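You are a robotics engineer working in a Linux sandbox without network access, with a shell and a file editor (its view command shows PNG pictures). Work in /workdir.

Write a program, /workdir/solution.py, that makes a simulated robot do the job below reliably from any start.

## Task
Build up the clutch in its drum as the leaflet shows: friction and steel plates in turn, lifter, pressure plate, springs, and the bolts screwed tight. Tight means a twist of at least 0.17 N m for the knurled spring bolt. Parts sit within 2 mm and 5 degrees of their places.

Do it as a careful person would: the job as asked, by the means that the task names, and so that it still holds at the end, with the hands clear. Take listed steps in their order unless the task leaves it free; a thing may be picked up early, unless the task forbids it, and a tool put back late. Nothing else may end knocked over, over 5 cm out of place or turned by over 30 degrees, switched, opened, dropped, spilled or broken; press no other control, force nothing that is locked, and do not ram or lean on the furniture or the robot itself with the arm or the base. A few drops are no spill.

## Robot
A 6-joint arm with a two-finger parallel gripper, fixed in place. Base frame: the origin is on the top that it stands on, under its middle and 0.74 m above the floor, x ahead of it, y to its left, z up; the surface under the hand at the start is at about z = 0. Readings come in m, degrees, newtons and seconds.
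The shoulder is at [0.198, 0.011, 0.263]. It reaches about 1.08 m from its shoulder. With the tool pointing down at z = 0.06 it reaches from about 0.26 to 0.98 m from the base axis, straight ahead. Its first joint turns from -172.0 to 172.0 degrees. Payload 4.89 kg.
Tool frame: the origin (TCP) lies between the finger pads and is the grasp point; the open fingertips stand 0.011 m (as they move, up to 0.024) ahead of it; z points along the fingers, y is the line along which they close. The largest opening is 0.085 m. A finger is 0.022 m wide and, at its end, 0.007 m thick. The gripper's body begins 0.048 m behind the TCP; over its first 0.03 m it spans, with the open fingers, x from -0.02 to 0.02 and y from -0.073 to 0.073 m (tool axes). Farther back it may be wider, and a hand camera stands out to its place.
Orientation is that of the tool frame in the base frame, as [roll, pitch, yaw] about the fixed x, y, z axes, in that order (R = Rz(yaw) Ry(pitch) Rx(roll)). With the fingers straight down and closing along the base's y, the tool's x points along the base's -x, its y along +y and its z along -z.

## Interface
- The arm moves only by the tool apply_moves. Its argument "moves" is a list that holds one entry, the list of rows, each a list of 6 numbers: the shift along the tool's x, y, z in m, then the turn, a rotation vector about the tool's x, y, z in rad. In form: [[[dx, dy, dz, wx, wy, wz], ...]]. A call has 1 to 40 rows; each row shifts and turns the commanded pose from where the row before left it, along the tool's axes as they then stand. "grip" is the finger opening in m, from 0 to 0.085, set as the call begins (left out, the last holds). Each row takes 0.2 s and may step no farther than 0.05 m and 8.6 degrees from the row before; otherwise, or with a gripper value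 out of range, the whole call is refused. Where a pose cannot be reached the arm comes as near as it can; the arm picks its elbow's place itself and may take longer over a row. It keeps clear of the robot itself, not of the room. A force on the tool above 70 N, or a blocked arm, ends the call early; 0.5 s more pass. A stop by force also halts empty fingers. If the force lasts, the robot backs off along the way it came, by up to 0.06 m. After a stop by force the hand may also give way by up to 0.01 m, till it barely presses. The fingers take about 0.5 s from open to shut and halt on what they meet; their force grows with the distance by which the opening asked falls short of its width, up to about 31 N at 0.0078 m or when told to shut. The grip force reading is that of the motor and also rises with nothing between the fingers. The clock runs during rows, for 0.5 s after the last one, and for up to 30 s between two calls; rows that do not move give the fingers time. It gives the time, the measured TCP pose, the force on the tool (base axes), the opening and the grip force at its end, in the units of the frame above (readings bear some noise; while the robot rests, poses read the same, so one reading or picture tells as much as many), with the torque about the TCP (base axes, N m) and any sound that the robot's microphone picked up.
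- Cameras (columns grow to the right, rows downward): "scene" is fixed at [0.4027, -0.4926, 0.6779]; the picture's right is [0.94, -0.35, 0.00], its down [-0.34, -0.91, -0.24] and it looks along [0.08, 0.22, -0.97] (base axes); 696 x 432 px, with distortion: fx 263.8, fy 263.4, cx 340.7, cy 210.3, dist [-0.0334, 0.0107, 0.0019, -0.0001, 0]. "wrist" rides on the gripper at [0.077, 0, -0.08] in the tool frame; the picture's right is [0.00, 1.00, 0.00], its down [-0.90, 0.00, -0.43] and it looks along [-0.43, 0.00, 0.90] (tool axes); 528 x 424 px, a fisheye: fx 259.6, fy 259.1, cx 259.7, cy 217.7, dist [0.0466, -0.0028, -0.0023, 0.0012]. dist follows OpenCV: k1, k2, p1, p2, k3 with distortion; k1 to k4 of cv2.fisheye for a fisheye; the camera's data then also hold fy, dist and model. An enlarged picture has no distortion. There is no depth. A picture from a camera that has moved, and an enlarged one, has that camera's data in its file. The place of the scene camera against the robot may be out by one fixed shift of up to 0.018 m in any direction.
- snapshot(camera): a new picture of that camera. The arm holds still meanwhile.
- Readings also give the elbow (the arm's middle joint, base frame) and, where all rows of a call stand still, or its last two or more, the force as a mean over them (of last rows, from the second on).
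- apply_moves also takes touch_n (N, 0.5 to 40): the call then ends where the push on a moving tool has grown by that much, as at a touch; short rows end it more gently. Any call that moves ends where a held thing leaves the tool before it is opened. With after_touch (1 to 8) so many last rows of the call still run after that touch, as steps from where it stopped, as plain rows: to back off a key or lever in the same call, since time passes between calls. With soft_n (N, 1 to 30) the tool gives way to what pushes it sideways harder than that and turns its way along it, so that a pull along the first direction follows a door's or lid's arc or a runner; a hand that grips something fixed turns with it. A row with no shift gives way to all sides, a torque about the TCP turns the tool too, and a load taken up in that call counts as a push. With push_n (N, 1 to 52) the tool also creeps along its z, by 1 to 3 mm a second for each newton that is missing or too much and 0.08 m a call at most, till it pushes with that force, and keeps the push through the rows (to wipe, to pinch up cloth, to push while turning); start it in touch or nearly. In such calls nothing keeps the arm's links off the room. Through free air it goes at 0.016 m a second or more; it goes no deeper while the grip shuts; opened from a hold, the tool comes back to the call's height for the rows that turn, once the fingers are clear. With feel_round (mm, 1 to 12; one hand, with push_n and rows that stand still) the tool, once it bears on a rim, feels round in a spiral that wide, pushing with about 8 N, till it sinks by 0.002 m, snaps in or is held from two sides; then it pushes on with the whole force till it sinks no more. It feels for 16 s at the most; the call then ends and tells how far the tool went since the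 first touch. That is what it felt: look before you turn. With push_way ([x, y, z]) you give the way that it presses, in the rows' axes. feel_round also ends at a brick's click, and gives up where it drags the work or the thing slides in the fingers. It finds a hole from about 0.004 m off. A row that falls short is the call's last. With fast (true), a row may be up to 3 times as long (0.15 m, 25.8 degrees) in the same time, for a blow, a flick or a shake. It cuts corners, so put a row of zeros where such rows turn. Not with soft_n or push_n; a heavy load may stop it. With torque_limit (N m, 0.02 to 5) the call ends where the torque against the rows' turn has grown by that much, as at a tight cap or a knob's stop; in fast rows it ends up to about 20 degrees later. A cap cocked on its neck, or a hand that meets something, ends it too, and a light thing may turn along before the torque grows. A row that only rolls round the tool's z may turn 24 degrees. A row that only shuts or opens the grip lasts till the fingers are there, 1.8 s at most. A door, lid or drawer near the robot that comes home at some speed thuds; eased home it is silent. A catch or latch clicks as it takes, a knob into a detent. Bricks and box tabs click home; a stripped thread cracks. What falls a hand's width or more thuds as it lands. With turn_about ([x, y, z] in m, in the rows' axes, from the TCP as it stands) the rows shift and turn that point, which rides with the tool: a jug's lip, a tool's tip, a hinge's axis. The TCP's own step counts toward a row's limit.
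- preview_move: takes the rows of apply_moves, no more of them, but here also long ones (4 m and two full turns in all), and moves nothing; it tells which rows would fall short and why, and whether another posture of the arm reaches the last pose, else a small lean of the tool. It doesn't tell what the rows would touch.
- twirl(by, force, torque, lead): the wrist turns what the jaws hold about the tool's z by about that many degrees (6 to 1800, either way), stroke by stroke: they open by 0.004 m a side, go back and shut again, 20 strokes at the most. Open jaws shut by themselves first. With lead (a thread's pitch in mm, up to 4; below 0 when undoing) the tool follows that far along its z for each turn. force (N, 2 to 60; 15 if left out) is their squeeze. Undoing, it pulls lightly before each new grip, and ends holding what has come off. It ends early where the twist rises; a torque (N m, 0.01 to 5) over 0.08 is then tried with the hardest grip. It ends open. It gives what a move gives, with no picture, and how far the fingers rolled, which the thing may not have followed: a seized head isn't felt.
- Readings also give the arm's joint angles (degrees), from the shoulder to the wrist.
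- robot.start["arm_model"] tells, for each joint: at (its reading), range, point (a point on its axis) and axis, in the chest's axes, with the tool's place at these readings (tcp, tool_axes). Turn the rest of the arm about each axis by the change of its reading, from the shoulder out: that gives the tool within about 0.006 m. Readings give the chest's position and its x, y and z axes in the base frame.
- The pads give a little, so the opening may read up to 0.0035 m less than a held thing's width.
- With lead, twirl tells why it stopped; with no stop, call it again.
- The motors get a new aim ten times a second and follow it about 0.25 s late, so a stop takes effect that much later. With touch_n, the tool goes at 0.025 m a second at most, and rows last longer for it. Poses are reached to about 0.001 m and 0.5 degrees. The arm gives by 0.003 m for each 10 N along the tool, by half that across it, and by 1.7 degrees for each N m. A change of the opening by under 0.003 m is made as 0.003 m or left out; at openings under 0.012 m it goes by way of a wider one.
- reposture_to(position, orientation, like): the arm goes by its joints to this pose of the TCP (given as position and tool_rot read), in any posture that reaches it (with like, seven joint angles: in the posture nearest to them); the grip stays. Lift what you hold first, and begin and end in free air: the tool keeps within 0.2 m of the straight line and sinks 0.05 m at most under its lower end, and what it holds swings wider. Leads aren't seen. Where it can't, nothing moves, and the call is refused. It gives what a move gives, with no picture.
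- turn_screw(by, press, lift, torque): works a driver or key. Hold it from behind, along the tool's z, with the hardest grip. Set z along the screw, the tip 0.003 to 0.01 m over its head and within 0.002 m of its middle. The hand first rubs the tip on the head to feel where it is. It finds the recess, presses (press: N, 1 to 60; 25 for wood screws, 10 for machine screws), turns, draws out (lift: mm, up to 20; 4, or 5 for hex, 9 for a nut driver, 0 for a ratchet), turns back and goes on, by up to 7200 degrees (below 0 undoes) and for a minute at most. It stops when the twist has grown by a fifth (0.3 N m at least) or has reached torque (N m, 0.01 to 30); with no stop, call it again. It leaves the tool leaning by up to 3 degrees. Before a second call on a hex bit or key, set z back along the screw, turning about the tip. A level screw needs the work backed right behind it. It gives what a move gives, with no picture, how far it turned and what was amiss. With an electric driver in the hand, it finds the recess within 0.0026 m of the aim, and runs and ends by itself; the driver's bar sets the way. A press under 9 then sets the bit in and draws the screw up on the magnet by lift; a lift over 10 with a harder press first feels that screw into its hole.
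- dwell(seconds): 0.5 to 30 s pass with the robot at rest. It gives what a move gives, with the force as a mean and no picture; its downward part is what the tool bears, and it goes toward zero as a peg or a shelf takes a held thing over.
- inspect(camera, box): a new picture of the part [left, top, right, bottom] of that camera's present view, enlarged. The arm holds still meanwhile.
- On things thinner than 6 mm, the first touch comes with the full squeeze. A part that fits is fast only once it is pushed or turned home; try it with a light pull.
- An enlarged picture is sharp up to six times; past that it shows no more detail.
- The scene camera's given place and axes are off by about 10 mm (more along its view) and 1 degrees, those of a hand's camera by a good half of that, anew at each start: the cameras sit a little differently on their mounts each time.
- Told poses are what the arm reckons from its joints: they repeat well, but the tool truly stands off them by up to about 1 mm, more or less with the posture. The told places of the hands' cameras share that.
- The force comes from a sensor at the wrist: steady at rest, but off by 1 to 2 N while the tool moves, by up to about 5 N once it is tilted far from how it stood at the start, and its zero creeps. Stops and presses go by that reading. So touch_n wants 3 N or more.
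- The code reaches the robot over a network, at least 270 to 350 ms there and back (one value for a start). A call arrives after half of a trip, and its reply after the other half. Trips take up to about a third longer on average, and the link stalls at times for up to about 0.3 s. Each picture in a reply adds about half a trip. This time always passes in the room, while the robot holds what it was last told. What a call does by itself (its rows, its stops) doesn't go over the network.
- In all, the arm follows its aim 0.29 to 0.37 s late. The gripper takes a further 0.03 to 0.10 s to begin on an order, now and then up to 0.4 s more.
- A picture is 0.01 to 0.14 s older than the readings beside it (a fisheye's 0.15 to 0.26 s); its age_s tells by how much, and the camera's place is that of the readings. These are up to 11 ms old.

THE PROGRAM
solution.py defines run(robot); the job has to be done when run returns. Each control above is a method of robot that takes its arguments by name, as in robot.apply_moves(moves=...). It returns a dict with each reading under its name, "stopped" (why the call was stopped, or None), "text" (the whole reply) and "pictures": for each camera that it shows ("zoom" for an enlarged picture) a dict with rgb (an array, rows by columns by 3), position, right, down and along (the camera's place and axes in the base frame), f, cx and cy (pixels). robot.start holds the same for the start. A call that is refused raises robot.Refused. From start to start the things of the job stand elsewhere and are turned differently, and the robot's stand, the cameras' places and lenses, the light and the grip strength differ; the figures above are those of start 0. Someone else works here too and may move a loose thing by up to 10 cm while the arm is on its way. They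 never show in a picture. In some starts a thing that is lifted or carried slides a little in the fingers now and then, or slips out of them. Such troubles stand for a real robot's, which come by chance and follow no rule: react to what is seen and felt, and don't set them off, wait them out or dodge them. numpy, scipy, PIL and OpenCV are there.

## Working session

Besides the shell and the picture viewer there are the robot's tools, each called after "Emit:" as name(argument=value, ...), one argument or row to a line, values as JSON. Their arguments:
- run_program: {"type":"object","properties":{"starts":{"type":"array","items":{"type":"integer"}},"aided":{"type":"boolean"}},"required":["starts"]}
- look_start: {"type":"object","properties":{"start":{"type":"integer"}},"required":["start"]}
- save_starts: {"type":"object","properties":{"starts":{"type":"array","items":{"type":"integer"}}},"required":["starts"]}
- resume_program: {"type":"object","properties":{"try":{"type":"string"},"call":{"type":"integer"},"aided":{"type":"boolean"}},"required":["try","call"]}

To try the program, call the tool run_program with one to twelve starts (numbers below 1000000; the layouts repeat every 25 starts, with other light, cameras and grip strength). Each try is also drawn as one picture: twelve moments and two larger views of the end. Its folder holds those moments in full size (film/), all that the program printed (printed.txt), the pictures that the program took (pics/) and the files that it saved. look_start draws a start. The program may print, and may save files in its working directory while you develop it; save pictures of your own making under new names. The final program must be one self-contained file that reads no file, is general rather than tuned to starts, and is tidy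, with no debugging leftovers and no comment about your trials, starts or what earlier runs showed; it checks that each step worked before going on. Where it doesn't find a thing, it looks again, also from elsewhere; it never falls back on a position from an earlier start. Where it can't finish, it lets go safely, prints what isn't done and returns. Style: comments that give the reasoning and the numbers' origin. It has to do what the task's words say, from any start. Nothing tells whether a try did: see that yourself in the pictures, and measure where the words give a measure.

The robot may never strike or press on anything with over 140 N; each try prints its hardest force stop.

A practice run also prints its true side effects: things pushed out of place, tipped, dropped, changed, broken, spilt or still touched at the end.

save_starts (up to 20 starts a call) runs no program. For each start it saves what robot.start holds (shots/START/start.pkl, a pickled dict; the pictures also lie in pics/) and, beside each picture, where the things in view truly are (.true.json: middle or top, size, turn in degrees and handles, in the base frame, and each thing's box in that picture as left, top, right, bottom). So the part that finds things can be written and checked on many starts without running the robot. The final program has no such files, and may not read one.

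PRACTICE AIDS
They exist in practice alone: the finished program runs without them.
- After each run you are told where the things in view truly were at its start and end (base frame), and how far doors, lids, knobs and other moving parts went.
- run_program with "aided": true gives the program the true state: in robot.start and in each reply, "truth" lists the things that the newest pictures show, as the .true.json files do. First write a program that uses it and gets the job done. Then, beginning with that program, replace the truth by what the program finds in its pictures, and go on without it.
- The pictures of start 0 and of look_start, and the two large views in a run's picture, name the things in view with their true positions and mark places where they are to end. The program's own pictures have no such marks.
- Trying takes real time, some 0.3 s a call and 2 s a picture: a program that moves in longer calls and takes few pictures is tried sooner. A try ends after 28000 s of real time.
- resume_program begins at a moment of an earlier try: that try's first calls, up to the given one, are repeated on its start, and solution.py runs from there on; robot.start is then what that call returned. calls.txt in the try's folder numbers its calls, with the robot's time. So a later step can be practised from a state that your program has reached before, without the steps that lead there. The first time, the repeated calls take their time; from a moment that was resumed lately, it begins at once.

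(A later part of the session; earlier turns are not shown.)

Emit:
run_program(
  starts=[0,5,7,8,9,10,13,14,15,18,22,23],
  aided=true,
)

```text
start 0: the simulator could not run this start; take another

start 5: the simulator could not run this start; take another

start 7: the program ran to its end; ended at 1994 s after 680 calls; force stops 0; side effects: none; picture: runs/030_start7/film.png
truly, at the start (base frame, m): friction plate middle [0.359, -0.144, 0.016], turned -44.0 degrees; steel plate middle [0.237, -0.025, 0.015], turned -33.0 degrees; friction plate middle [0.476, -0.023, 0.016], turned -22.0 degrees; steel plate middle [0.355, 0.095, 0.015], turned -11.0 degrees; friction plate middle [0.818, -0.224, 0.016], turned -1.0 degrees; clutch lifter middle [0.689, -0.224, 0.014], turned 44.0 degrees; pressure plate middle [1.018, -0.312, 0.016], turned 94.0 degrees; clutch spring middle [0.785, -0.431, 0.016], turned 108.0 degrees; clutch spring middle [0.543, -0.481, 0.008], turned -42.0 degrees; clutch spring middle [0.485, -0.346, 0.008], turned -173.0 degrees; knurled spring bolt middle [0.637, -0.09, 0.022], turned -100.0 degrees; knurled spring bolt middle [0.489, -0.241, 0.012], turned -15.0 degrees; knurled spring bolt middle [0.692, -0.465, 0.012], turned -11.0 degrees; ribbed drip mat middle [0.357, -0.024, 0.007], turned -44.0 degrees
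truly, at the end (base frame, m): friction plate middle [0.608, -0.169, 0.052], turned -45.0 degrees; friction plate middle [0.608, -0.169, 0.042], turned 0.0 degrees; friction plate middle [0.608, -0.169, 0.047], turned 0.0 degrees; clutch lifter middle [0.608, -0.169, 0.055], turned 139.0 degrees; pressure plate middle [0.608, -0.169, 0.06], turned -165.0 degrees; clutch spring middle [0.616, -0.199, 0.061], turned 19.0 degrees; clutch spring middle [0.629, -0.148, 0.061], turned 137.0 degrees; clutch spring middle [0.579, -0.161, 0.061], turned 118.0 degrees; knurled spring bolt middle [0.616, -0.198, 0.071], turned -131.0 degrees; knurled spring bolt middle [0.579, -0.162, 0.071], turned 124.0 degrees; knurled spring bolt middle [0.629, -0.148, 0.072], turned -165.0 degrees; small parts stand middle [0.746, -0.392, 0.015], turned -45.0 degrees; ribbed drip mat middle [0.818, -0.224, 0.007], turned -45.0 degrees; ribbed drip mat middle [0.357, -0.024, 0.007], turned -44.0 degrees; leaflet middle [0.776, 0.109, 0.133], turned -45.0 degrees
The clutch is built up and its bolts are tight.
calls 680 pics 129 t 1994.1 cpu 208 missing [] fixtures 3

start 8: the program ran to its end; ended at 1832 s after 602 calls; force stops 0; side effects: none; picture: runs/030_start8/film.png
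truly, at the start (base frame, m): friction plate middle [0.155, 0.547, 0.016], turned -86.0 degrees; steel plate middle [0.143, 0.717, 0.015], turned -75.0 degrees; friction plate middle [0.323, 0.559, 0.016], turned -64.0 degrees; steel plate middle [0.311, 0.729, 0.015], turned -53.0 degrees; friction plate middle [0.429, 0.149, 0.016], turned -42.0 degrees; clutch lifter middle [0.327, 0.173, 0.01], turned 97.0 degrees; pressure plate middle [0.314, -0.165, 0.016], turned 111.0 degrees; clutch spring middle [0.038, 0.259, 0.008], turned -30.0 degrees; clutch spring middle [0.376, 0.291, 0.018], turned -21.0 degrees; clutch spring middle [0.436, 0.327, 0.008], turned 126.0 degrees; knurled spring bolt middle [0.237, 0.296, 0.022], turned 53.0 degrees; knurled spring bolt middle [0.399, -0.036, 0.012], turned 8.0 degrees; knurled spring bolt middle [0.19, 0.381, 0.012], turned 163.0 degrees; ribbed drip mat middle [0.233, 0.638, 0.007], turned -86.0 degrees
truly, at the end (base frame, m): friction plate middle [0.31, 0.35, 0.042], turned -90.0 degrees; steel plate middle [0.31, 0.35, 0.05], turned -90.0 degrees; friction plate middle [0.31, 0.35, 0.053], turned 135.0 degrees; friction plate middle [0.311, 0.35, 0.047], turned -45.0 degrees; clutch lifter middle [0.31, 0.35, 0.055], turned -101.0 degrees; pressure plate middle [0.31, 0.35, 0.06], turned 150.0 degrees; clutch spring middle [0.341, 0.35, 0.062], turned 58.0 degrees; clutch spring middle [0.296, 0.324, 0.062], turned -29.0 degrees; clutch spring middle [0.295, 0.376, 0.062], turned 15.0 degrees; knurled spring bolt middle [0.295, 0.376, 0.078], turned 84.0 degrees; knurled spring bolt middle [0.34, 0.35, 0.078], turned 45.0 degrees; knurled spring bolt middle [0.19, 0.381, 0.012], turned 163.0 degrees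; ribbed drip mat middle [0.429, 0.149, 0.007], turned -86.0 degrees; ribbed drip mat middle [0.233, 0.638, 0.007], turned -86.0 degrees; small parts stand middle [0.259, 0.073, 0.015], turned -87.0 degrees; leaflet middle [0.624, 0.35, 0.133], turned -90.0 degrees
Setback: a spring is not in its place.
Setback: a spring is not where it was seen.
Setback: a spring is not where it was seen.
Setback: a spring is not where it was seen.
Setback: a spring is not where it was seen.
Setback: a spring is not where it was seen.
Setback: a spring is not where it was seen.
Setback: a spring is not where it was seen.
Not done: fitting a spring, fitting a bolt, tightening a bolt, tightening a bolt, tightening a bolt.
calls 602 pics 170 t 1832.2 cpu 762 missing [] fixtures 3

start 9: the program ran to its end; ended at 2529 s after 957 calls; force stops 0; side effects: none; picture: runs/030_start9/film.png
truly, at the start (base frame, m): friction plate middle [0.665, 0.488, 0.016], turned -129.0 degrees; steel plate middle [0.772, 0.621, 0.015], turned -118.0 degrees; friction plate middle [0.796, 0.383, 0.016], turned -107.0 degrees; steel plate middle [0.903, 0.516, 0.015], turned -96.0 degrees; friction plate middle [0.551, 0.015, 0.016], turned -91.0 degrees; clutch lifter middle [0.38, 0.002, 0.014], turned 118.0 degrees; pressure plate middle [0.355, -0.139, 0.016], turned -159.0 degrees; clutch spring middle [0.473, 0.281, 0.008], turned -152.0 degrees; clutch spring middle [0.312, 0.203, 0.008], turned 111.0 degrees; clutch spring middle [0.238, 0.174, 0.008], turned -135.0 degrees; knurled spring bolt middle [0.403, 0.286, 0.012], turned 63.0 degrees; knurled spring bolt middle [0.345, 0.257, 0.012], turned 140.0 degrees; knurled spring bolt middle [0.499, 0.321, 0.012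], turned -40.0 degrees; small parts stand middle [0.385, 0.103, 0.015], turned -135.0 degrees
truly, at the end (base frame, m): friction plate middle [0.608, 0.241, 0.042], turned 45.0 degrees; steel plate middle [0.608, 0.241, 0.045], turned 45.0 degrees; friction plate middle [0.608, 0.241, 0.053], turned 90.0 degrees; steel plate middle [0.608, 0.241, 0.05], turned -135.0 degrees; friction plate middle [0.608, 0.241, 0.047], turned 90.0 degrees; clutch lifter middle [0.608, 0.241, 0.055], turned 64.0 degrees; pressure plate middle [0.609, 0.241, 0.06], turned -135.0 degrees; clutch spring middle [0.616, 0.27, 0.061], turned -16.0 degrees; clutch spring middle [0.63, 0.22, 0.061], turned 43.0 degrees; clutch spring middle [0.58, 0.233, 0.061], turned -87.0 degrees; knurled spring bolt middle [0.579, 0.233, 0.078], turned -120.0 degrees; knurled spring bolt middle [0.629, 0.219, 0.072], turned 98.0 degrees; knurled spring bolt middle [0.616, 0.27, 0.074], turned 43.0 degrees; ribbed drip mat middle [0.551, 0.015, 0.007], turned -135.0 degrees; small parts stand middle [0.385, 0.103, 0.015], turned -135.0 degrees; ribbed drip mat middle [0.784, 0.502, 0.007], turned -129.0 degrees
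Setback: a steel plate is not in its place.
Setback: a steel plate is not in its place.
Setback: the steel plate is not seen in the fingers.
Setback: the steel plate is not seen in the fingers.
Setback: a bolt does not get tight.
Setback: a bolt does not get tight.
Setback: a bolt does not get tight.
Traceback (most recent call last):
  File "solution.py", line 2220, in run
    try: _run(Spy(robot))
         ~~~~^^^^^^^^^^^^
  File "solution.py", line 2128, in run
    job.work()
    ~~~~~~~~^^
  File "solution.py", line 1769, in work
    while self.step():
          ~~~~~~~~~^^
  File "solution.py", line 1789, in step
    self.tighten(seat)
    ~~~~~~~~~~~~^^^^^^
  File "solution.py", line 2171, in g
    try: r = f(self, *a, **k)
             ~^^^^^^^^^^^^^^^
  File "solution.py", line 2076, in tighten
    arm.note(self.robot.twirl(by=360 * turns, force=15, torque=0.17, lead=1))
             ~~~~~~~~~~~~~~~~^^^^^^^^^^^^^^^^^^^^^^^^^^^^^^^^^^^^^^^^^^^^^^^
  File "solution.py", line 2184, in call
    if LAST.get('t', 0) > LAST.get('cap', 2500): raise SystemError('time cap')
                                                 ^^^^^^^^^^^^^^^^^^^^^^^^^^^^^
SystemError: time cap
calls 957 pics 148 t 2528.9 cpu 205 missing [] fixtures 3

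start 10: the program ran to its end; ended at 1248 s after 459 calls; force stops 0; side effects: none; picture: runs/030_start10/film.png
truly, at the start (base frame, m): friction plate middle [0.254, -0.229, 0.016], turned -85.0 degrees; steel plate middle [0.238, -0.06, 0.015], turned -74.0 degrees; friction plate middle [0.421, -0.213, 0.016], turned -63.0 degrees; steel plate middle [0.405, -0.044, 0.015], turned -52.0 degrees; friction plate middle [0.429, -0.65, 0.016], turned -46.0 degrees; clutch lifter middle [0.487, -0.653, 0.031], turned -174.0 degrees; pressure plate middle [0.537, -0.87, 0.016], turned -38.0 degrees; clutch spring middle [0.178, -0.737, 0.008], turned 38.0 degrees; clutch spring middle [0.169, -0.506, 0.008], turned -41.0 degrees; clutch spring middle [0.322, -0.715, 0.008], turned 168.0 degrees; knurled spring bolt middle [0.122, -0.661, 0.012], turned -30.0 degrees; knurled spring bolt middle [0.192, -0.855, 0.012], turned -85.0 degrees; knurled spring bolt middle [0.266, -0.761, 0.02], turned 145.0 degrees; leaflet middle [0.624, -0.45, 0.133], turned -90.0 degrees; ribbed drip mat middle [0.329, -0.136, 0.007], turned -85.0 degrees
truly, at the end (base frame, m): friction plate middle [0.254, -0.229, 0.016], turned -85.0 degrees; steel plate middle [0.309, -0.451, 0.059], turned -91.0 degrees; friction plate middle [0.311, -0.45, 0.042], turned 135.0 degrees; steel plate middle [0.31, -0.449, 0.045], turned 135.0 degrees; friction plate middle [0.31, -0.449, 0.047], turned -45.0 degrees; clutch lifter middle [0.371, -0.447, 0.059], turned -95.0 degrees; pressure plate middle [0.537, -0.87, 0.016], turned -38.0 degrees; clutch spring middle [0.178, -0.737, 0.008], turned 38.0 degrees; clutch spring middle [0.169, -0.506, 0.008],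 turned -41.0 degrees; clutch spring middle [0.322, -0.715, 0.008], turned 168.0 degrees; knurled spring bolt middle [0.122, -0.661, 0.012], turned -30.0 degrees; knurled spring bolt middle [0.192, -0.855, 0.012], turned -85.0 degrees; knurled spring bolt middle [0.266, -0.761, 0.02], turned 145.0 degrees; leaflet middle [0.624, -0.45, 0.133], turned -90.0 degrees; ribbed drip mat middle [0.329, -0.136, 0.007], turned -85.0 degrees; ribbed drip mat middle [0.429, -0.65, 0.007], turned -90.0 degrees
Setback: a steel plate is not in its place.
Setback: a steel plate is not in its place.
Setback: the part left the fingers.
Setback: a steel plate is not in its place.
Setback: a steel plate is not in its place.
Setback: the part left the fingers.
Setback: a steel plate is not in its place.
Setback: the part left the fingers.
Setback: a steel plate is not in its place.
Setback: a steel plate is not in its place.
Setback: a steel plate is not in its place.
Setback: a steel plate is not in its place.
Setback: the hand does not get at the steel plate.
Not done: fitting a steel plate, fitting a friction plate, fitting a lifter, fitting a pressure plate, fitting a spring, fitting a spring, fitting a spring, fitting a bolt, fitting a bolt, fitting a bolt, tightening a bolt, tightening a bolt, tightening a bolt.
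calls 459 pics 145 t 1247.8 cpu 245 missing ['lifter'] fixtures 3

start 13: the program ran to its end; ended at 2508 s after 828 calls; force stops 0; side effects: none; picture: runs/030_start13/film.png
truly, at the start (base frame, m): friction plate middle [0.213, 0.293, 0.016], turned -86.0 degrees; steel plate middle [0.202, 0.463, 0.015], turned -75.0 degrees; friction plate middle [0.381, 0.305, 0.016], turned -64.0 degrees; steel plate middle [0.369, 0.474, 0.015], turned -53.0 degrees; friction plate middle [0.418, -0.178, 0.016], turned -47.0 degrees; clutch lifter middle [0.368, -0.116, 0.02], turned -107.0 degrees; pressure plate middle [0.492, -0.388, 0.016], turned -85.0 degrees; clutch spring middle [0.17, 0.044, 0.008], turned 107.0 degrees; clutch spring middle [0.182, 0.111, 0.008], turned 2.0 degrees; clutch spring middle [0.289, -0.39, 0.008], turned -14.0 degrees; knurled spring bolt middle [0.342, -0.046, 0.012], turned -98.0 degrees; knurled spring bolt middle [0.226, -0.026, 0.022], turned -135.0 degrees; knurled spring bolt middle [0.154, -0.321, 0.012], turned 112.0 degrees; leaflet middle [0.624, 0.05, 0.133], turned -90.0 degrees; ribbed drip mat middle [0.291, 0.384, 0.007], turned -86.0 degrees
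truly, at the end (base frame, m): friction plate middle [0.31, 0.05, 0.047], turned 90.0 degrees; friction plate middle [0.31, 0.05, 0.042], turned -45.0 degrees; steel plate middle [0.31, 0.05, 0.05], turned -45.0 degrees; friction plate middle [0.31, 0.05, 0.052], turned 135.0 degrees; clutch lifter middle [0.31, 0.05, 0.055], turned -164.0 degrees; pressure plate middle [0.31, 0.051, 0.06], turned 30.0 degrees; clutch spring middle [0.295, 0.025, 0.061], turned 150.0 degrees; clutch spring middle [0.295, 0.077, 0.061], turned -122.0 degrees; clutch spring middle [0.34, 0.051, 0.061], turned -33.0 degrees; knurled spring bolt middle [0.295, 0.076, 0.072], turned 63.0 degrees; knurled spring bolt middle [0.295, 0.024, 0.078], turned -71.0 degrees; knurled spring bolt middle [0.34, 0.05, 0.072], turned -4.0 degrees; ribbed drip mat middle [0.418, -0.178, 0.007], turned -91.0 degrees; small parts stand middle [0.25, -0.205, 0.015], turned -90.0 degrees; leaflet middle [0.624, 0.05, 0.133], turned -90.0 degrees; ribbed drip mat middle [0.291, 0.384, 0.007], turned -86.0 degrees
Setback: the fingers met something on the way to a spring.
Setback: a bolt does not get tight.
Traceback (most recent call last):
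  File "solution.py", line 2220, in run
    try: _run(Spy(robot))
         ~~~~^^^^^^^^^^^^
  File "solution.py", line 2128, in run
    job.work()
    ~~~~~~~~^^
  File "solution.py", line 1769, in work
    while self.step():
          ~~~~~~~~~^^
  File "solution.py", line 1789, in step
    self.tighten(seat)
    ~~~~~~~~~~~~^^^^^^
  File "solution.py", line 2171, in g
    try: r = f(self, *a, **k)
             ~^^^^^^^^^^^^^^^
  File "solution.py", line 2076, in tighten
    arm.note(self.robot.twirl(by=360 * turns, force=15, torque=0.17, lead=1))
             ~~~~~~~~~~~~~~~~^^^^^^^^^^^^^^^^^^^^^^^^^^^^^^^^^^^^^^^^^^^^^^^
  File "solution.py", line 2184, in call
    if LAST.get('t', 0) > LAST.get('cap', 2500): raise SystemError('time cap')
                                                 ^^^^^^^^^^^^^^^^^^^^^^^^^^^^^
SystemError: time cap
calls 828 pics 138 t 2507.8 cpu 262 missing [] fixtures 3

start 14: the program did not end by itself; ended at 855 s after 355 calls; force stops 0; side effects: none; picture: runs/030_start14/film.png
truly, at the start (base frame, m): friction plate middle [0.364, 0.004, 0.016], turned -48.0 degrees; steel plate middle [0.249, 0.13, 0.015], turned -37.0 degrees; friction plate middle [0.488, 0.118, 0.016], turned -26.0 degrees; steel plate middle [0.373, 0.243, 0.015], turned -15.0 degrees; friction plate middle [0.788, -0.206, 0.016], turned -3.0 degrees; clutch lifter middle [0.619, -0.429, 0.014], turned 25.0 degrees; pressure plate middle [1.039, -0.257, 0.016], turned -178.0 degrees; clutch spring middle [0.655, -0.158, 0.018], turned 145.0 degrees; clutch spring middle [0.563, -0.232, 0.018], turned 93.0 degrees; clutch spring middle [0.805, -0.405, 0.016], turned -9.0 degrees; knurled spring bolt middle [0.846, -0.45, 0.012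], turned 69.0 degrees; knurled spring bolt middle [0.556, -0.469, 0.012], turned -147.0 degrees; knurled spring bolt middle [0.646, -0.574, 0.012], turned 70.0 degrees
truly, at the end (base frame, m): friction plate middle [0.573, -0.135, 0.053], turned 135.0 degrees; steel plate middle [0.572, -0.134, 0.05], turned 135.0 degrees; friction plate middle [0.573, -0.134, 0.047], turned 0.0 degrees; steel plate middle [0.572, -0.134, 0.045], turned 0.0 degrees; friction plate middle [0.573, -0.135, 0.042], turned 0.0 degrees; clutch lifter middle [0.573, -0.134, 0.055], turned 20.0 degrees; pressure plate middle [0.572, -0.134, 0.06], turned -46.0 degrees; clutch spring middle [0.655, -0.158, 0.018], turned 145.0 degrees; clutch spring middle [0.563, -0.232, 0.018], turned 93.0 degrees; clutch spring middle [0.594, -0.113, 0.062], turned -51.0 degrees; knurled spring bolt middle [0.846, -0.45, 0.012], turned 69.0 degrees; knurled spring bolt middle [0.556, -0.469, 0.012], turned -147.0 degrees; knurled spring bolt middle [0.646, -0.574, 0.012], turned 70.0 degrees; ribbed drip mat middle [0.788, -0.206, 0.007], turned -47.0 degrees; small parts stand middle [0.705, -0.358, 0.015], turned -45.0 degrees; leaflet middle [0.795, 0.087, 0.133], turned -45.0 degrees

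start 15: the program ran to its end; ended at 2344 s after 809 calls; force stops 0; side effects: none; picture: runs/030_start15/film.png
truly, at the start (base frame, m): friction plate middle [0.366, -0.032, 0.016], turned -52.0 degrees; steel plate middle [0.262, 0.102, 0.015], turned -41.0 degrees; friction plate middle [0.499, 0.071, 0.016], turned -30.0 degrees; steel plate middle [0.394, 0.206, 0.015], turned -19.0 degrees; friction plate middle [0.798, -0.192, 0.016], turned -1.0 degrees; clutch lifter middle [0.829, -0.489, 0.014], turned -30.0 degrees; pressure plate middle [0.935, -0.385, 0.016], turned -137.0 degrees; clutch spring middle [0.731, -0.047, 0.008], turned -109.0 degrees; clutch spring middle [0.628, -0.226, 0.008], turned -32.0 degrees; clutch spring middle [0.713, -0.342, 0.016], turned 151.0 degrees; knurled spring bolt middle [0.64, -0.547, 0.012], turned 162.0 degrees; knurled spring bolt middle [0.664, -0.101, 0.022], turned 37.0 degrees; knurled spring bolt middle [0.708, -0.251, 0.017], turned 71.0 degrees; leaflet middle [0.795, 0.087, 0.133], turned -45.0 degrees; ribbed drip mat middle [0.38, 0.087, 0.007], turned -52.0 degrees; ribbed drip mat middle [0.798, -0.192, 0.007], turned -45.0 degrees
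truly, at the end (base frame, m): friction plate middle [0.573, -0.134, 0.052], turned 135.0 degrees; friction plate middle [0.573, -0.135, 0.047], turned 0.0 degrees; steel plate middle [0.573, -0.134, 0.045], turned 0.0 degrees; friction plate middle [0.573, -0.135, 0.042], turned 0.0 degrees; clutch lifter middle [0.573, -0.134, 0.055], turned 95.0 degrees; pressure plate middle [0.572, -0.134, 0.06], turned -46.0 degrees; clutch spring middle [0.543, -0.126, 0.061], turned 30.0 degrees; clutch spring middle [0.58, -0.164, 0.061], turned -165.0 degrees; clutch spring middle [0.594, -0.113, 0.061], turned 89.0 degrees; knurled spring bolt middle [0.594, -0.113, 0.072], turned -143.0 degrees; knurled spring bolt middle [0.581, -0.163, 0.071], turned -145.0 degrees; knurled spring bolt middle [0.544, -0.127, 0.071], turned -60.0 degrees; ribbed drip mat middle [0.38, 0.087, 0.007], turned -52.0 degrees; ribbed drip mat middle [0.798, -0.192, 0.007], turned -45.0 degrees; leaflet middle [0.795, 0.087, 0.133], turned -45.0 degrees; small parts stand middle [0.711, -0.357, 0.015], turned -45.0 degrees
Setback: a bolt does not get tight.
The clutch is built up and its bolts are tight.
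calls 809 pics 138 t 2343.8 cpu 244 missing [] fixtures 3

start 18: the program did not end by itself; ended at 875 s after 372 calls; force stops 0; side effects: none; picture: runs/030_start18/film.png
truly, at the start (base frame, m): friction plate middle [0.192, 0.722, 0.016], turned -109.0 degrees; steel plate middle [0.247, 0.883, 0.015], turned -98.0 degrees; friction plate middle [0.35, 0.667, 0.016], turned -87.0 degrees; steel plate middle [0.406, 0.828, 0.015], turned -76.0 degrees; friction plate middle [0.429, 0.25, 0.016], turned -46.0 degrees; clutch lifter middle [0.279, 0.334, 0.01], turned 122.0 degrees; pressure plate middle [0.472, -0.042, 0.016], turned 169.0 degrees; clutch spring middle [0.218, 0.483, 0.015], turned -76.0 degrees; clutch spring middle [0.144, 0.341, 0.008], turned -6.0 degrees; clutch spring middle [0.117, 0.536, 0.008], turned -87.0 degrees; knurled spring bolt middle [0.356, 0.085, 0.012], turned -61.0 degrees; knurled spring bolt middle [0.084, 0.181, 0.012], turned -27.0 degrees; knurled spring bolt middle [0.462, 0.106, 0.012], turned 165.0 degrees; ribbed drip mat middle [0.299, 0.775, 0.007], turned -109.0 degrees
truly, at the end (base frame, m): friction plate middle [0.31, 0.45, 0.042], turned 90.0 degrees; steel plate middle [0.31, 0.45, 0.045], turned 90.0 degrees; friction plate middle [0.31, 0.45, 0.047], turned 135.0 degrees; steel plate middle [0.311, 0.45, 0.05], turned 135.0 degrees; friction plate middle [0.31, 0.45, 0.053], turned -45.0 degrees; clutch lifter middle [0.31, 0.45, 0.055], turned -9.0 degrees; pressure plate middle [0.31, 0.451, 0.06], turned 150.0 degrees; clutch spring middle [0.218, 0.483, 0.015], turned -76.0 degrees; clutch spring middle [0.341, 0.45, 0.062], turned -91.0 degrees; clutch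 spring middle [0.295, 0.477, 0.062], turned 21.0 degrees; knurled spring bolt middle [0.084, 0.181, 0.012], turned -27.0 degrees; knurled spring bolt middle [0.462, 0.106, 0.012], turned 165.0 degrees; ribbed drip mat middle [0.429, 0.25, 0.007], turned -90.0 degrees; small parts stand middle [0.246, 0.182, 0.015], turned -93.0 degrees; leaflet middle [0.628, 0.431, 0.133], turned -90.0 degrees; ribbed drip mat middle [0.299, 0.775, 0.007], turned -109.0 degrees

start 22: the simulator could not run this start; take another

start 23: the program ran to its end; ended at 2502 s after 835 calls; force stops 0; side effects: none; picture: runs/030_start23/film.png
truly, at the start (base frame, m): friction plate middle [0.788, -0.209, 0.016], turned 168.0 degrees; steel plate middle [0.955, -0.243, 0.015], turned 179.0 degrees; friction plate middle [0.754, -0.373, 0.016], turned -170.0 degrees; steel plate middle [0.921, -0.408, 0.015], turned -159.0 degrees; friction plate middle [0.35, -0.429, 0.016], turned -136.0 degrees; clutch lifter middle [0.35, -0.514, 0.01], turned 21.0 degrees; pressure plate middle [0.109, -0.424, 0.016], turned 159.0 degrees; clutch spring middle [0.52, -0.151, 0.008], turned -123.0 degrees; clutch spring middle [0.383, -0.289, 0.016], turned -16.0 degrees; clutch spring middle [0.365, -0.164, 0.008], turned -79.0 degrees; knurled spring bolt middle [0.178, -0.154, 0.012], turned 165.0 degrees; knurled spring bolt middle [0.295, -0.035, 0.012], turned 32.0 degrees; knurled spring bolt middle [0.495, -0.233, 0.022], turned 106.0 degrees; small parts stand middle [0.307, -0.266, 0.015], turned -180.0 degrees; ribbed drip mat middle [0.35, -0.429, 0.007], turned -180.0 degrees
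truly, at the end (base frame, m): friction plate middle [0.55, -0.31, 0.053], turned 45.0 degrees; pressure plate middle [0.55, -0.31, 0.06], turned -60.0 degrees; clutch spring middle [0.524, -0.295, 0.062], turned -75.0 degrees; clutch spring middle [0.55, -0.34, 0.062], turned 49.0 degrees; clutch spring middle [0.576, -0.296, 0.062], turned -58.0 degrees; knurled spring bolt middle [0.603, -0.09, 0.012], turned -91.0 degrees; knurled spring bolt middle [0.295, -0.035, 0.012], turned 32.0 degrees; knurled spring bolt middle [0.495, -0.233, 0.022], turned 106.0 degrees; ribbed drip mat middle [0.35, -0.429, 0.007], turned -180.0 degrees; small parts stand middle [0.307, -0.266, 0.015], turned -180.0 degrees; spray can middle [-0.05, -0.66, 0.105], turned -156.0 degrees; leaflet middle [0.55, -0.624, 0.133], turned -180.0 degrees
Setback: a bolt is not where it was seen.
Setback: a bolt is not in its place.
Setback: a spring is not in its place.
Traceback (most recent call last):
  File "solution.py", line 2220, in run
    try: _run(Spy(robot))
         ~~~~^^^^^^^^^^^^
  File "solution.py", line 2128, in run
    job.work()
    ~~~~~~~~^^
  File "solution.py", line 1769, in work
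    while self.step():
          ~~~~~~~~~^^
  File "solution.py", line 1783, in step
    self.fill(seat)
    ~~~~~~~~~^^^^^^
  File "solution.py", line 1844, in fill
    return bench.search(kind)
           ~~~~~~~~~~~~^^^^^^
  File "solution.py", line 2171, in g
    try: r = f(self, *a, **k)
             ~^^^^^^^^^^^^^^^
  File "solution.py", line 1696, in search
    views = list(self.sweep(self.cells(), wish, 0.3))
  File "solution.py", line 1550, in sweep
    if self.camera.go_see(target, distance, self.solids(), wish):
       ~~~~~~~~~~~~~~~~~~^^^^^^^^^^^^^^^^^^^^^^^^^^^^^^^^^^^^^^^
  File "solution.py", line 814, in go_see
    if any(arm.travel(poses[i], sides[i], solids, gap) for i in free[:3]):
       ~~~^^^^^^^^^^^^^^^^^^^^^^^^^^^^^^^^^^^^^^^^^^^^^^^^^^^^^^^^^^^^^^^
  File "solution.py", line 814, in <genexpr>
    if any(arm.travel(poses[i], sides[i], solids, gap) for i in free[:3]):
           ~~~~~~~~~~^^^^^^^^^^^^^^^^^^^^^^^^^^^^^^^^^
  File "solution.py", line 566, in travel
    self._take(route, goal, grip)
    ~~~~~~~~~~^^^^^^^^^^^^^^^^^^^
  File "solution.py", line 533, in _take
    self.glide([route[i] @ blend(start, end, i / (len(route) - 1)) for i in range(1, len(route))], grip)
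    ~~~~~~~~~~^^^^^^^^^^^^^^^^^^^^^^^^^^^^^^^^^^^^^^^^^^^^^^^^^^^^^^^^^^^^^^^^^^^^^^^^^^^^^^^^^^^^^^^^^^
  File "solution.py", line 435, in glide
    stopped = self.follow(poses + poses[-1:] * 2, grip)
  File "solution.py", line 421, in follow
    self.note(self.robot.apply_moves(moves=[rows], **options))
              ~~~~~~~~~~~~~~~~~~~~~~^^^^^^^^^^^^^^^^^^^^^^^^^
  File "solution.py", line 2184, in call
    if LAST.get('t', 0) > LAST.get('cap', 2500): raise SystemError('time cap')
                                                 ^^^^^^^^^^^^^^^^^^^^^^^^^^^^^
SystemError: time cap
calls 835 pics 270 t 2501.4 cpu 801 missing ['spring'] fixtures 3
```

```bash
cd /workdir; ls; ls runs | tail -15; wc -l src/*.py; cat dev/log.py
```

```text
build.sh
dev
grid.py
mont.py
pics
runs
shots
solution.py
src
start0
tab.py
029_start3
029_start4
029_start6
030_start0
030_start10
030_start13
030_start14
030_start15
030_start18
030_start22
030_start23
030_start5
030_start7
030_start8
030_start9
   122 src/00_head.py
   250 src/10_body.py
   195 src/20_arm.py
   249 src/30_view.py
   214 src/40_fit.py
   194 src/50_things.py
   197 src/60_plan.py
   281 src/70_bench.py
   430 src/80_job.py
  2132 total


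# ---- practice-only logging
import pickle, time, traceback
np.set_printoptions(suppress=True, linewidth=200, legacy='1.25')
LOG, TR, LAST = [], [], {}
LF = open('log.txt', 'w')
def say(*a):
    print(round(LAST.get('t', 0)), f"c{LAST.get('n', 0)} p{len(LOG) - 1}", *a, file=LF, flush=True)
_print = print
def print(*a, **k):
    _print(*a, **k)
    if 'file' not in k: say('PRINT', *a)
def P(T):
    return None if T is None else f"({T[0,3]/MM:.1f} {T[1,3]/MM:.1f} {T[2,3]/MM:.1f} y{yaw_of(T)/DEG:.0f} t{tilt_of(T)/DEG:.0f})"
def show(v):
    if isinstance(v, np.ndarray): return P(v) if v.shape == (4, 4) else str((v / MM).round(1)) if v.shape == (3,) else f'arr{v.shape}'
    if isinstance(v, Part): return v.kind.name + P(v.pose) + truth_err(v.kind, v.pose)
    if isinstance(v, Kind): return v.name
    if isinstance(v, Move): return f"Move({v.cost:.1f} w{v.grip.width/MM:.0f} g{v.grip.cost:.1f} {show(v.pick)} {show(v.place)})"
    if isinstance(v, Reach): return f"<{v.cost:.1f} lean{180-tilt_of(v.tool)/DEG:.0f} cam{v.tool[2,0]:+.1f} s{v.side} way{v.way[2]:.1f}>"
    if isinstance(v, (list, tuple)): return '[' + ','.join(map(show, v[:4])) + ']' if len(v) < 6 else f'[{len(v)}]'
    if isinstance(v, (float, np.floating)): return f'{v:.4g}'
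    if isinstance(v, (bool, np.bool_, int, str, type(None))): return str(v)
    return type(v).__name__
def truth_err(kind, pose):
    key = {'spring': 'clutch spring'}.get(kind.name, kind.name)
    c = carry(pose, [0, 0, {'bolt': -0.0105, 'lifter': 0.001}.get(kind.name, 0)])
    T = [t for t in TR if key in t['name']]
    if not T: return ''
    t = min(T, key=lambda t: np.linalg.norm(t['centre'] - c))
    return f"{{err {((c - t['centre']) / MM).round(1)} y{t['yaw']:.0f} t{t['tilt']}}}"
def trace(cls, *names, before=False):
    for name in names:
        if not hasattr(cls, name): continue
        def make(f, name):
            def g(self, *a, **k):
                if before: say('>', name, *map(show, a))
                try: r = f(self, *a, **k)
                except Exception as e:
                    say('!', name, type(e).__name__, str(e)[:150]); raise
                if not before or r is not None: say(' ', name, *([] if before else map(show, a)), '->', show(r))
                return r
            return g
        setattr(cls, name, make(getattr(cls, name), name))
class Spy:
    def __init__(self, robot): self.r = robot; self.start = robot.start; self.Refused = robot.Refused
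    def __getattr__(self, name):
        def call(**k):
            r = getattr(self.r, name)(**k); LAST['n'] = LAST.get('n', 0) + 1
            if 't' in r: LAST['t'] = r['t']
            if LAST.get('t', 0) > LAST.get('cap', 2500): raise SystemError('time cap')
            if name == 'inspect':
                TR[:] = r.get('truth') or []
                p = dict(r['pictures']['zoom']); p['rgb'] = cv2.imencode('.png', np.asarray(p['rgb'], np.uint8))[1]
                a = LAST['arm']; LOG.append(dict(pic=p, tool=a.pose.copy(), gap=a.gap, truth=list(TR), q=a.q, n=LAST['n']))
            elif name != 'apply_moves' or r['stopped'] or 'touch_n' in k or len(k['moves'][0]) < 6 and 'grip' in k or 'out of reach' in r['text']:
                say('   .', name, {a: b for a, b in k.items() if a in ('grip', 'by')} or '', (np.array(r['position']) / MM).round(1), 'F', r['contact_force'], 'Tz', r['ft_torque'][2], 'gap', round(r['finger_gap'] / MM, 1), (r['stopped'] or '')[:50], [x for x in r if 'out of reach' in x] or '')
            return r
        return call
_shoot, _arm_init, _bench_init = Camera.shoot, Arm.__init__, Bench.__init__
def shoot(self, target, radius):
    v = _shoot(self, target, radius); b = LAST['bench']
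    LOG[-1].update(target=np.array(target), radius=radius, fix=self.fix, by=[f.name for f in traceback.extract_stack() if f.name not in ('g',)][-4:-1], parts=[(p.kind.name, p.pose, p in b.fitted) for p in b.loose + b.fitted])
    return v
def arm_init(self, robot): _arm_init(self, robot); LAST['arm'] = self
def bench_init(self, *a): _bench_init(self, *a); LAST['bench'] = self
Camera.shoot, Arm.__init__, Bench.__init__ = shoot, arm_init, bench_init
trace(Bench, 'examine')
trace(Bench, 'find_drum', 'gather', 'find_again', 'search', before=True)
if 'Job' in globals():
    trace(Job, 'take', 'put', 'tighten', 'set_down', 'back_down', 'stand_clear', 'coax', before=True)
    trace(Job, 'plan', 'twist')
    _run = run
else:
    def _run(robot):
        arm = Arm(robot); Bench(arm, Camera(arm)).survey()
_insert = Job.insert
def insert(self, reach, seat):
    # injection for testing coax: only where INJECT lists this drum place
    if seat.kind is STEEL and seat.tries <= 2 and seat is self.seats[1] and any(np.linalg.norm(seat.pose[:2, 3] - xy) < 0.005 for xy in INJECT):
        reach = reach._replace(tool=shift(0.001) @ reach.tool @ turn(z=14 * DEG)); say('INJECT')
    return _insert(self, reach, seat)
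Job.insert = insert
INJECT = [(0.608, 0.240)]
def run(robot):
    t0 = time.process_time()
    try: _run(Spy(robot))
    except BaseException: traceback.print_exc(); traceback.print_exc(file=LF)
    b = LAST['bench']
    print('calls', LAST['n'], 'pics', len(LOG), 't', LAST['t'], 'cpu', round(time.process_time() - t0), 'missing', [k.name for k in KINDS if b.missing(k)], 'fixtures', len(b.fixtures))
    pickle.dump(dict(L=LOG, drum=b.drum, leaflet=b.leaflet, fixtures={LOW_FIXTURES.index(f): p for f, p in b.fixtures.items()}, fix=b.camera.fix, parts=[(p.kind.name, p.pose, p in b.fitted) for p in b.loose + b.fitted]), open('L.pkl', 'wb'))
```

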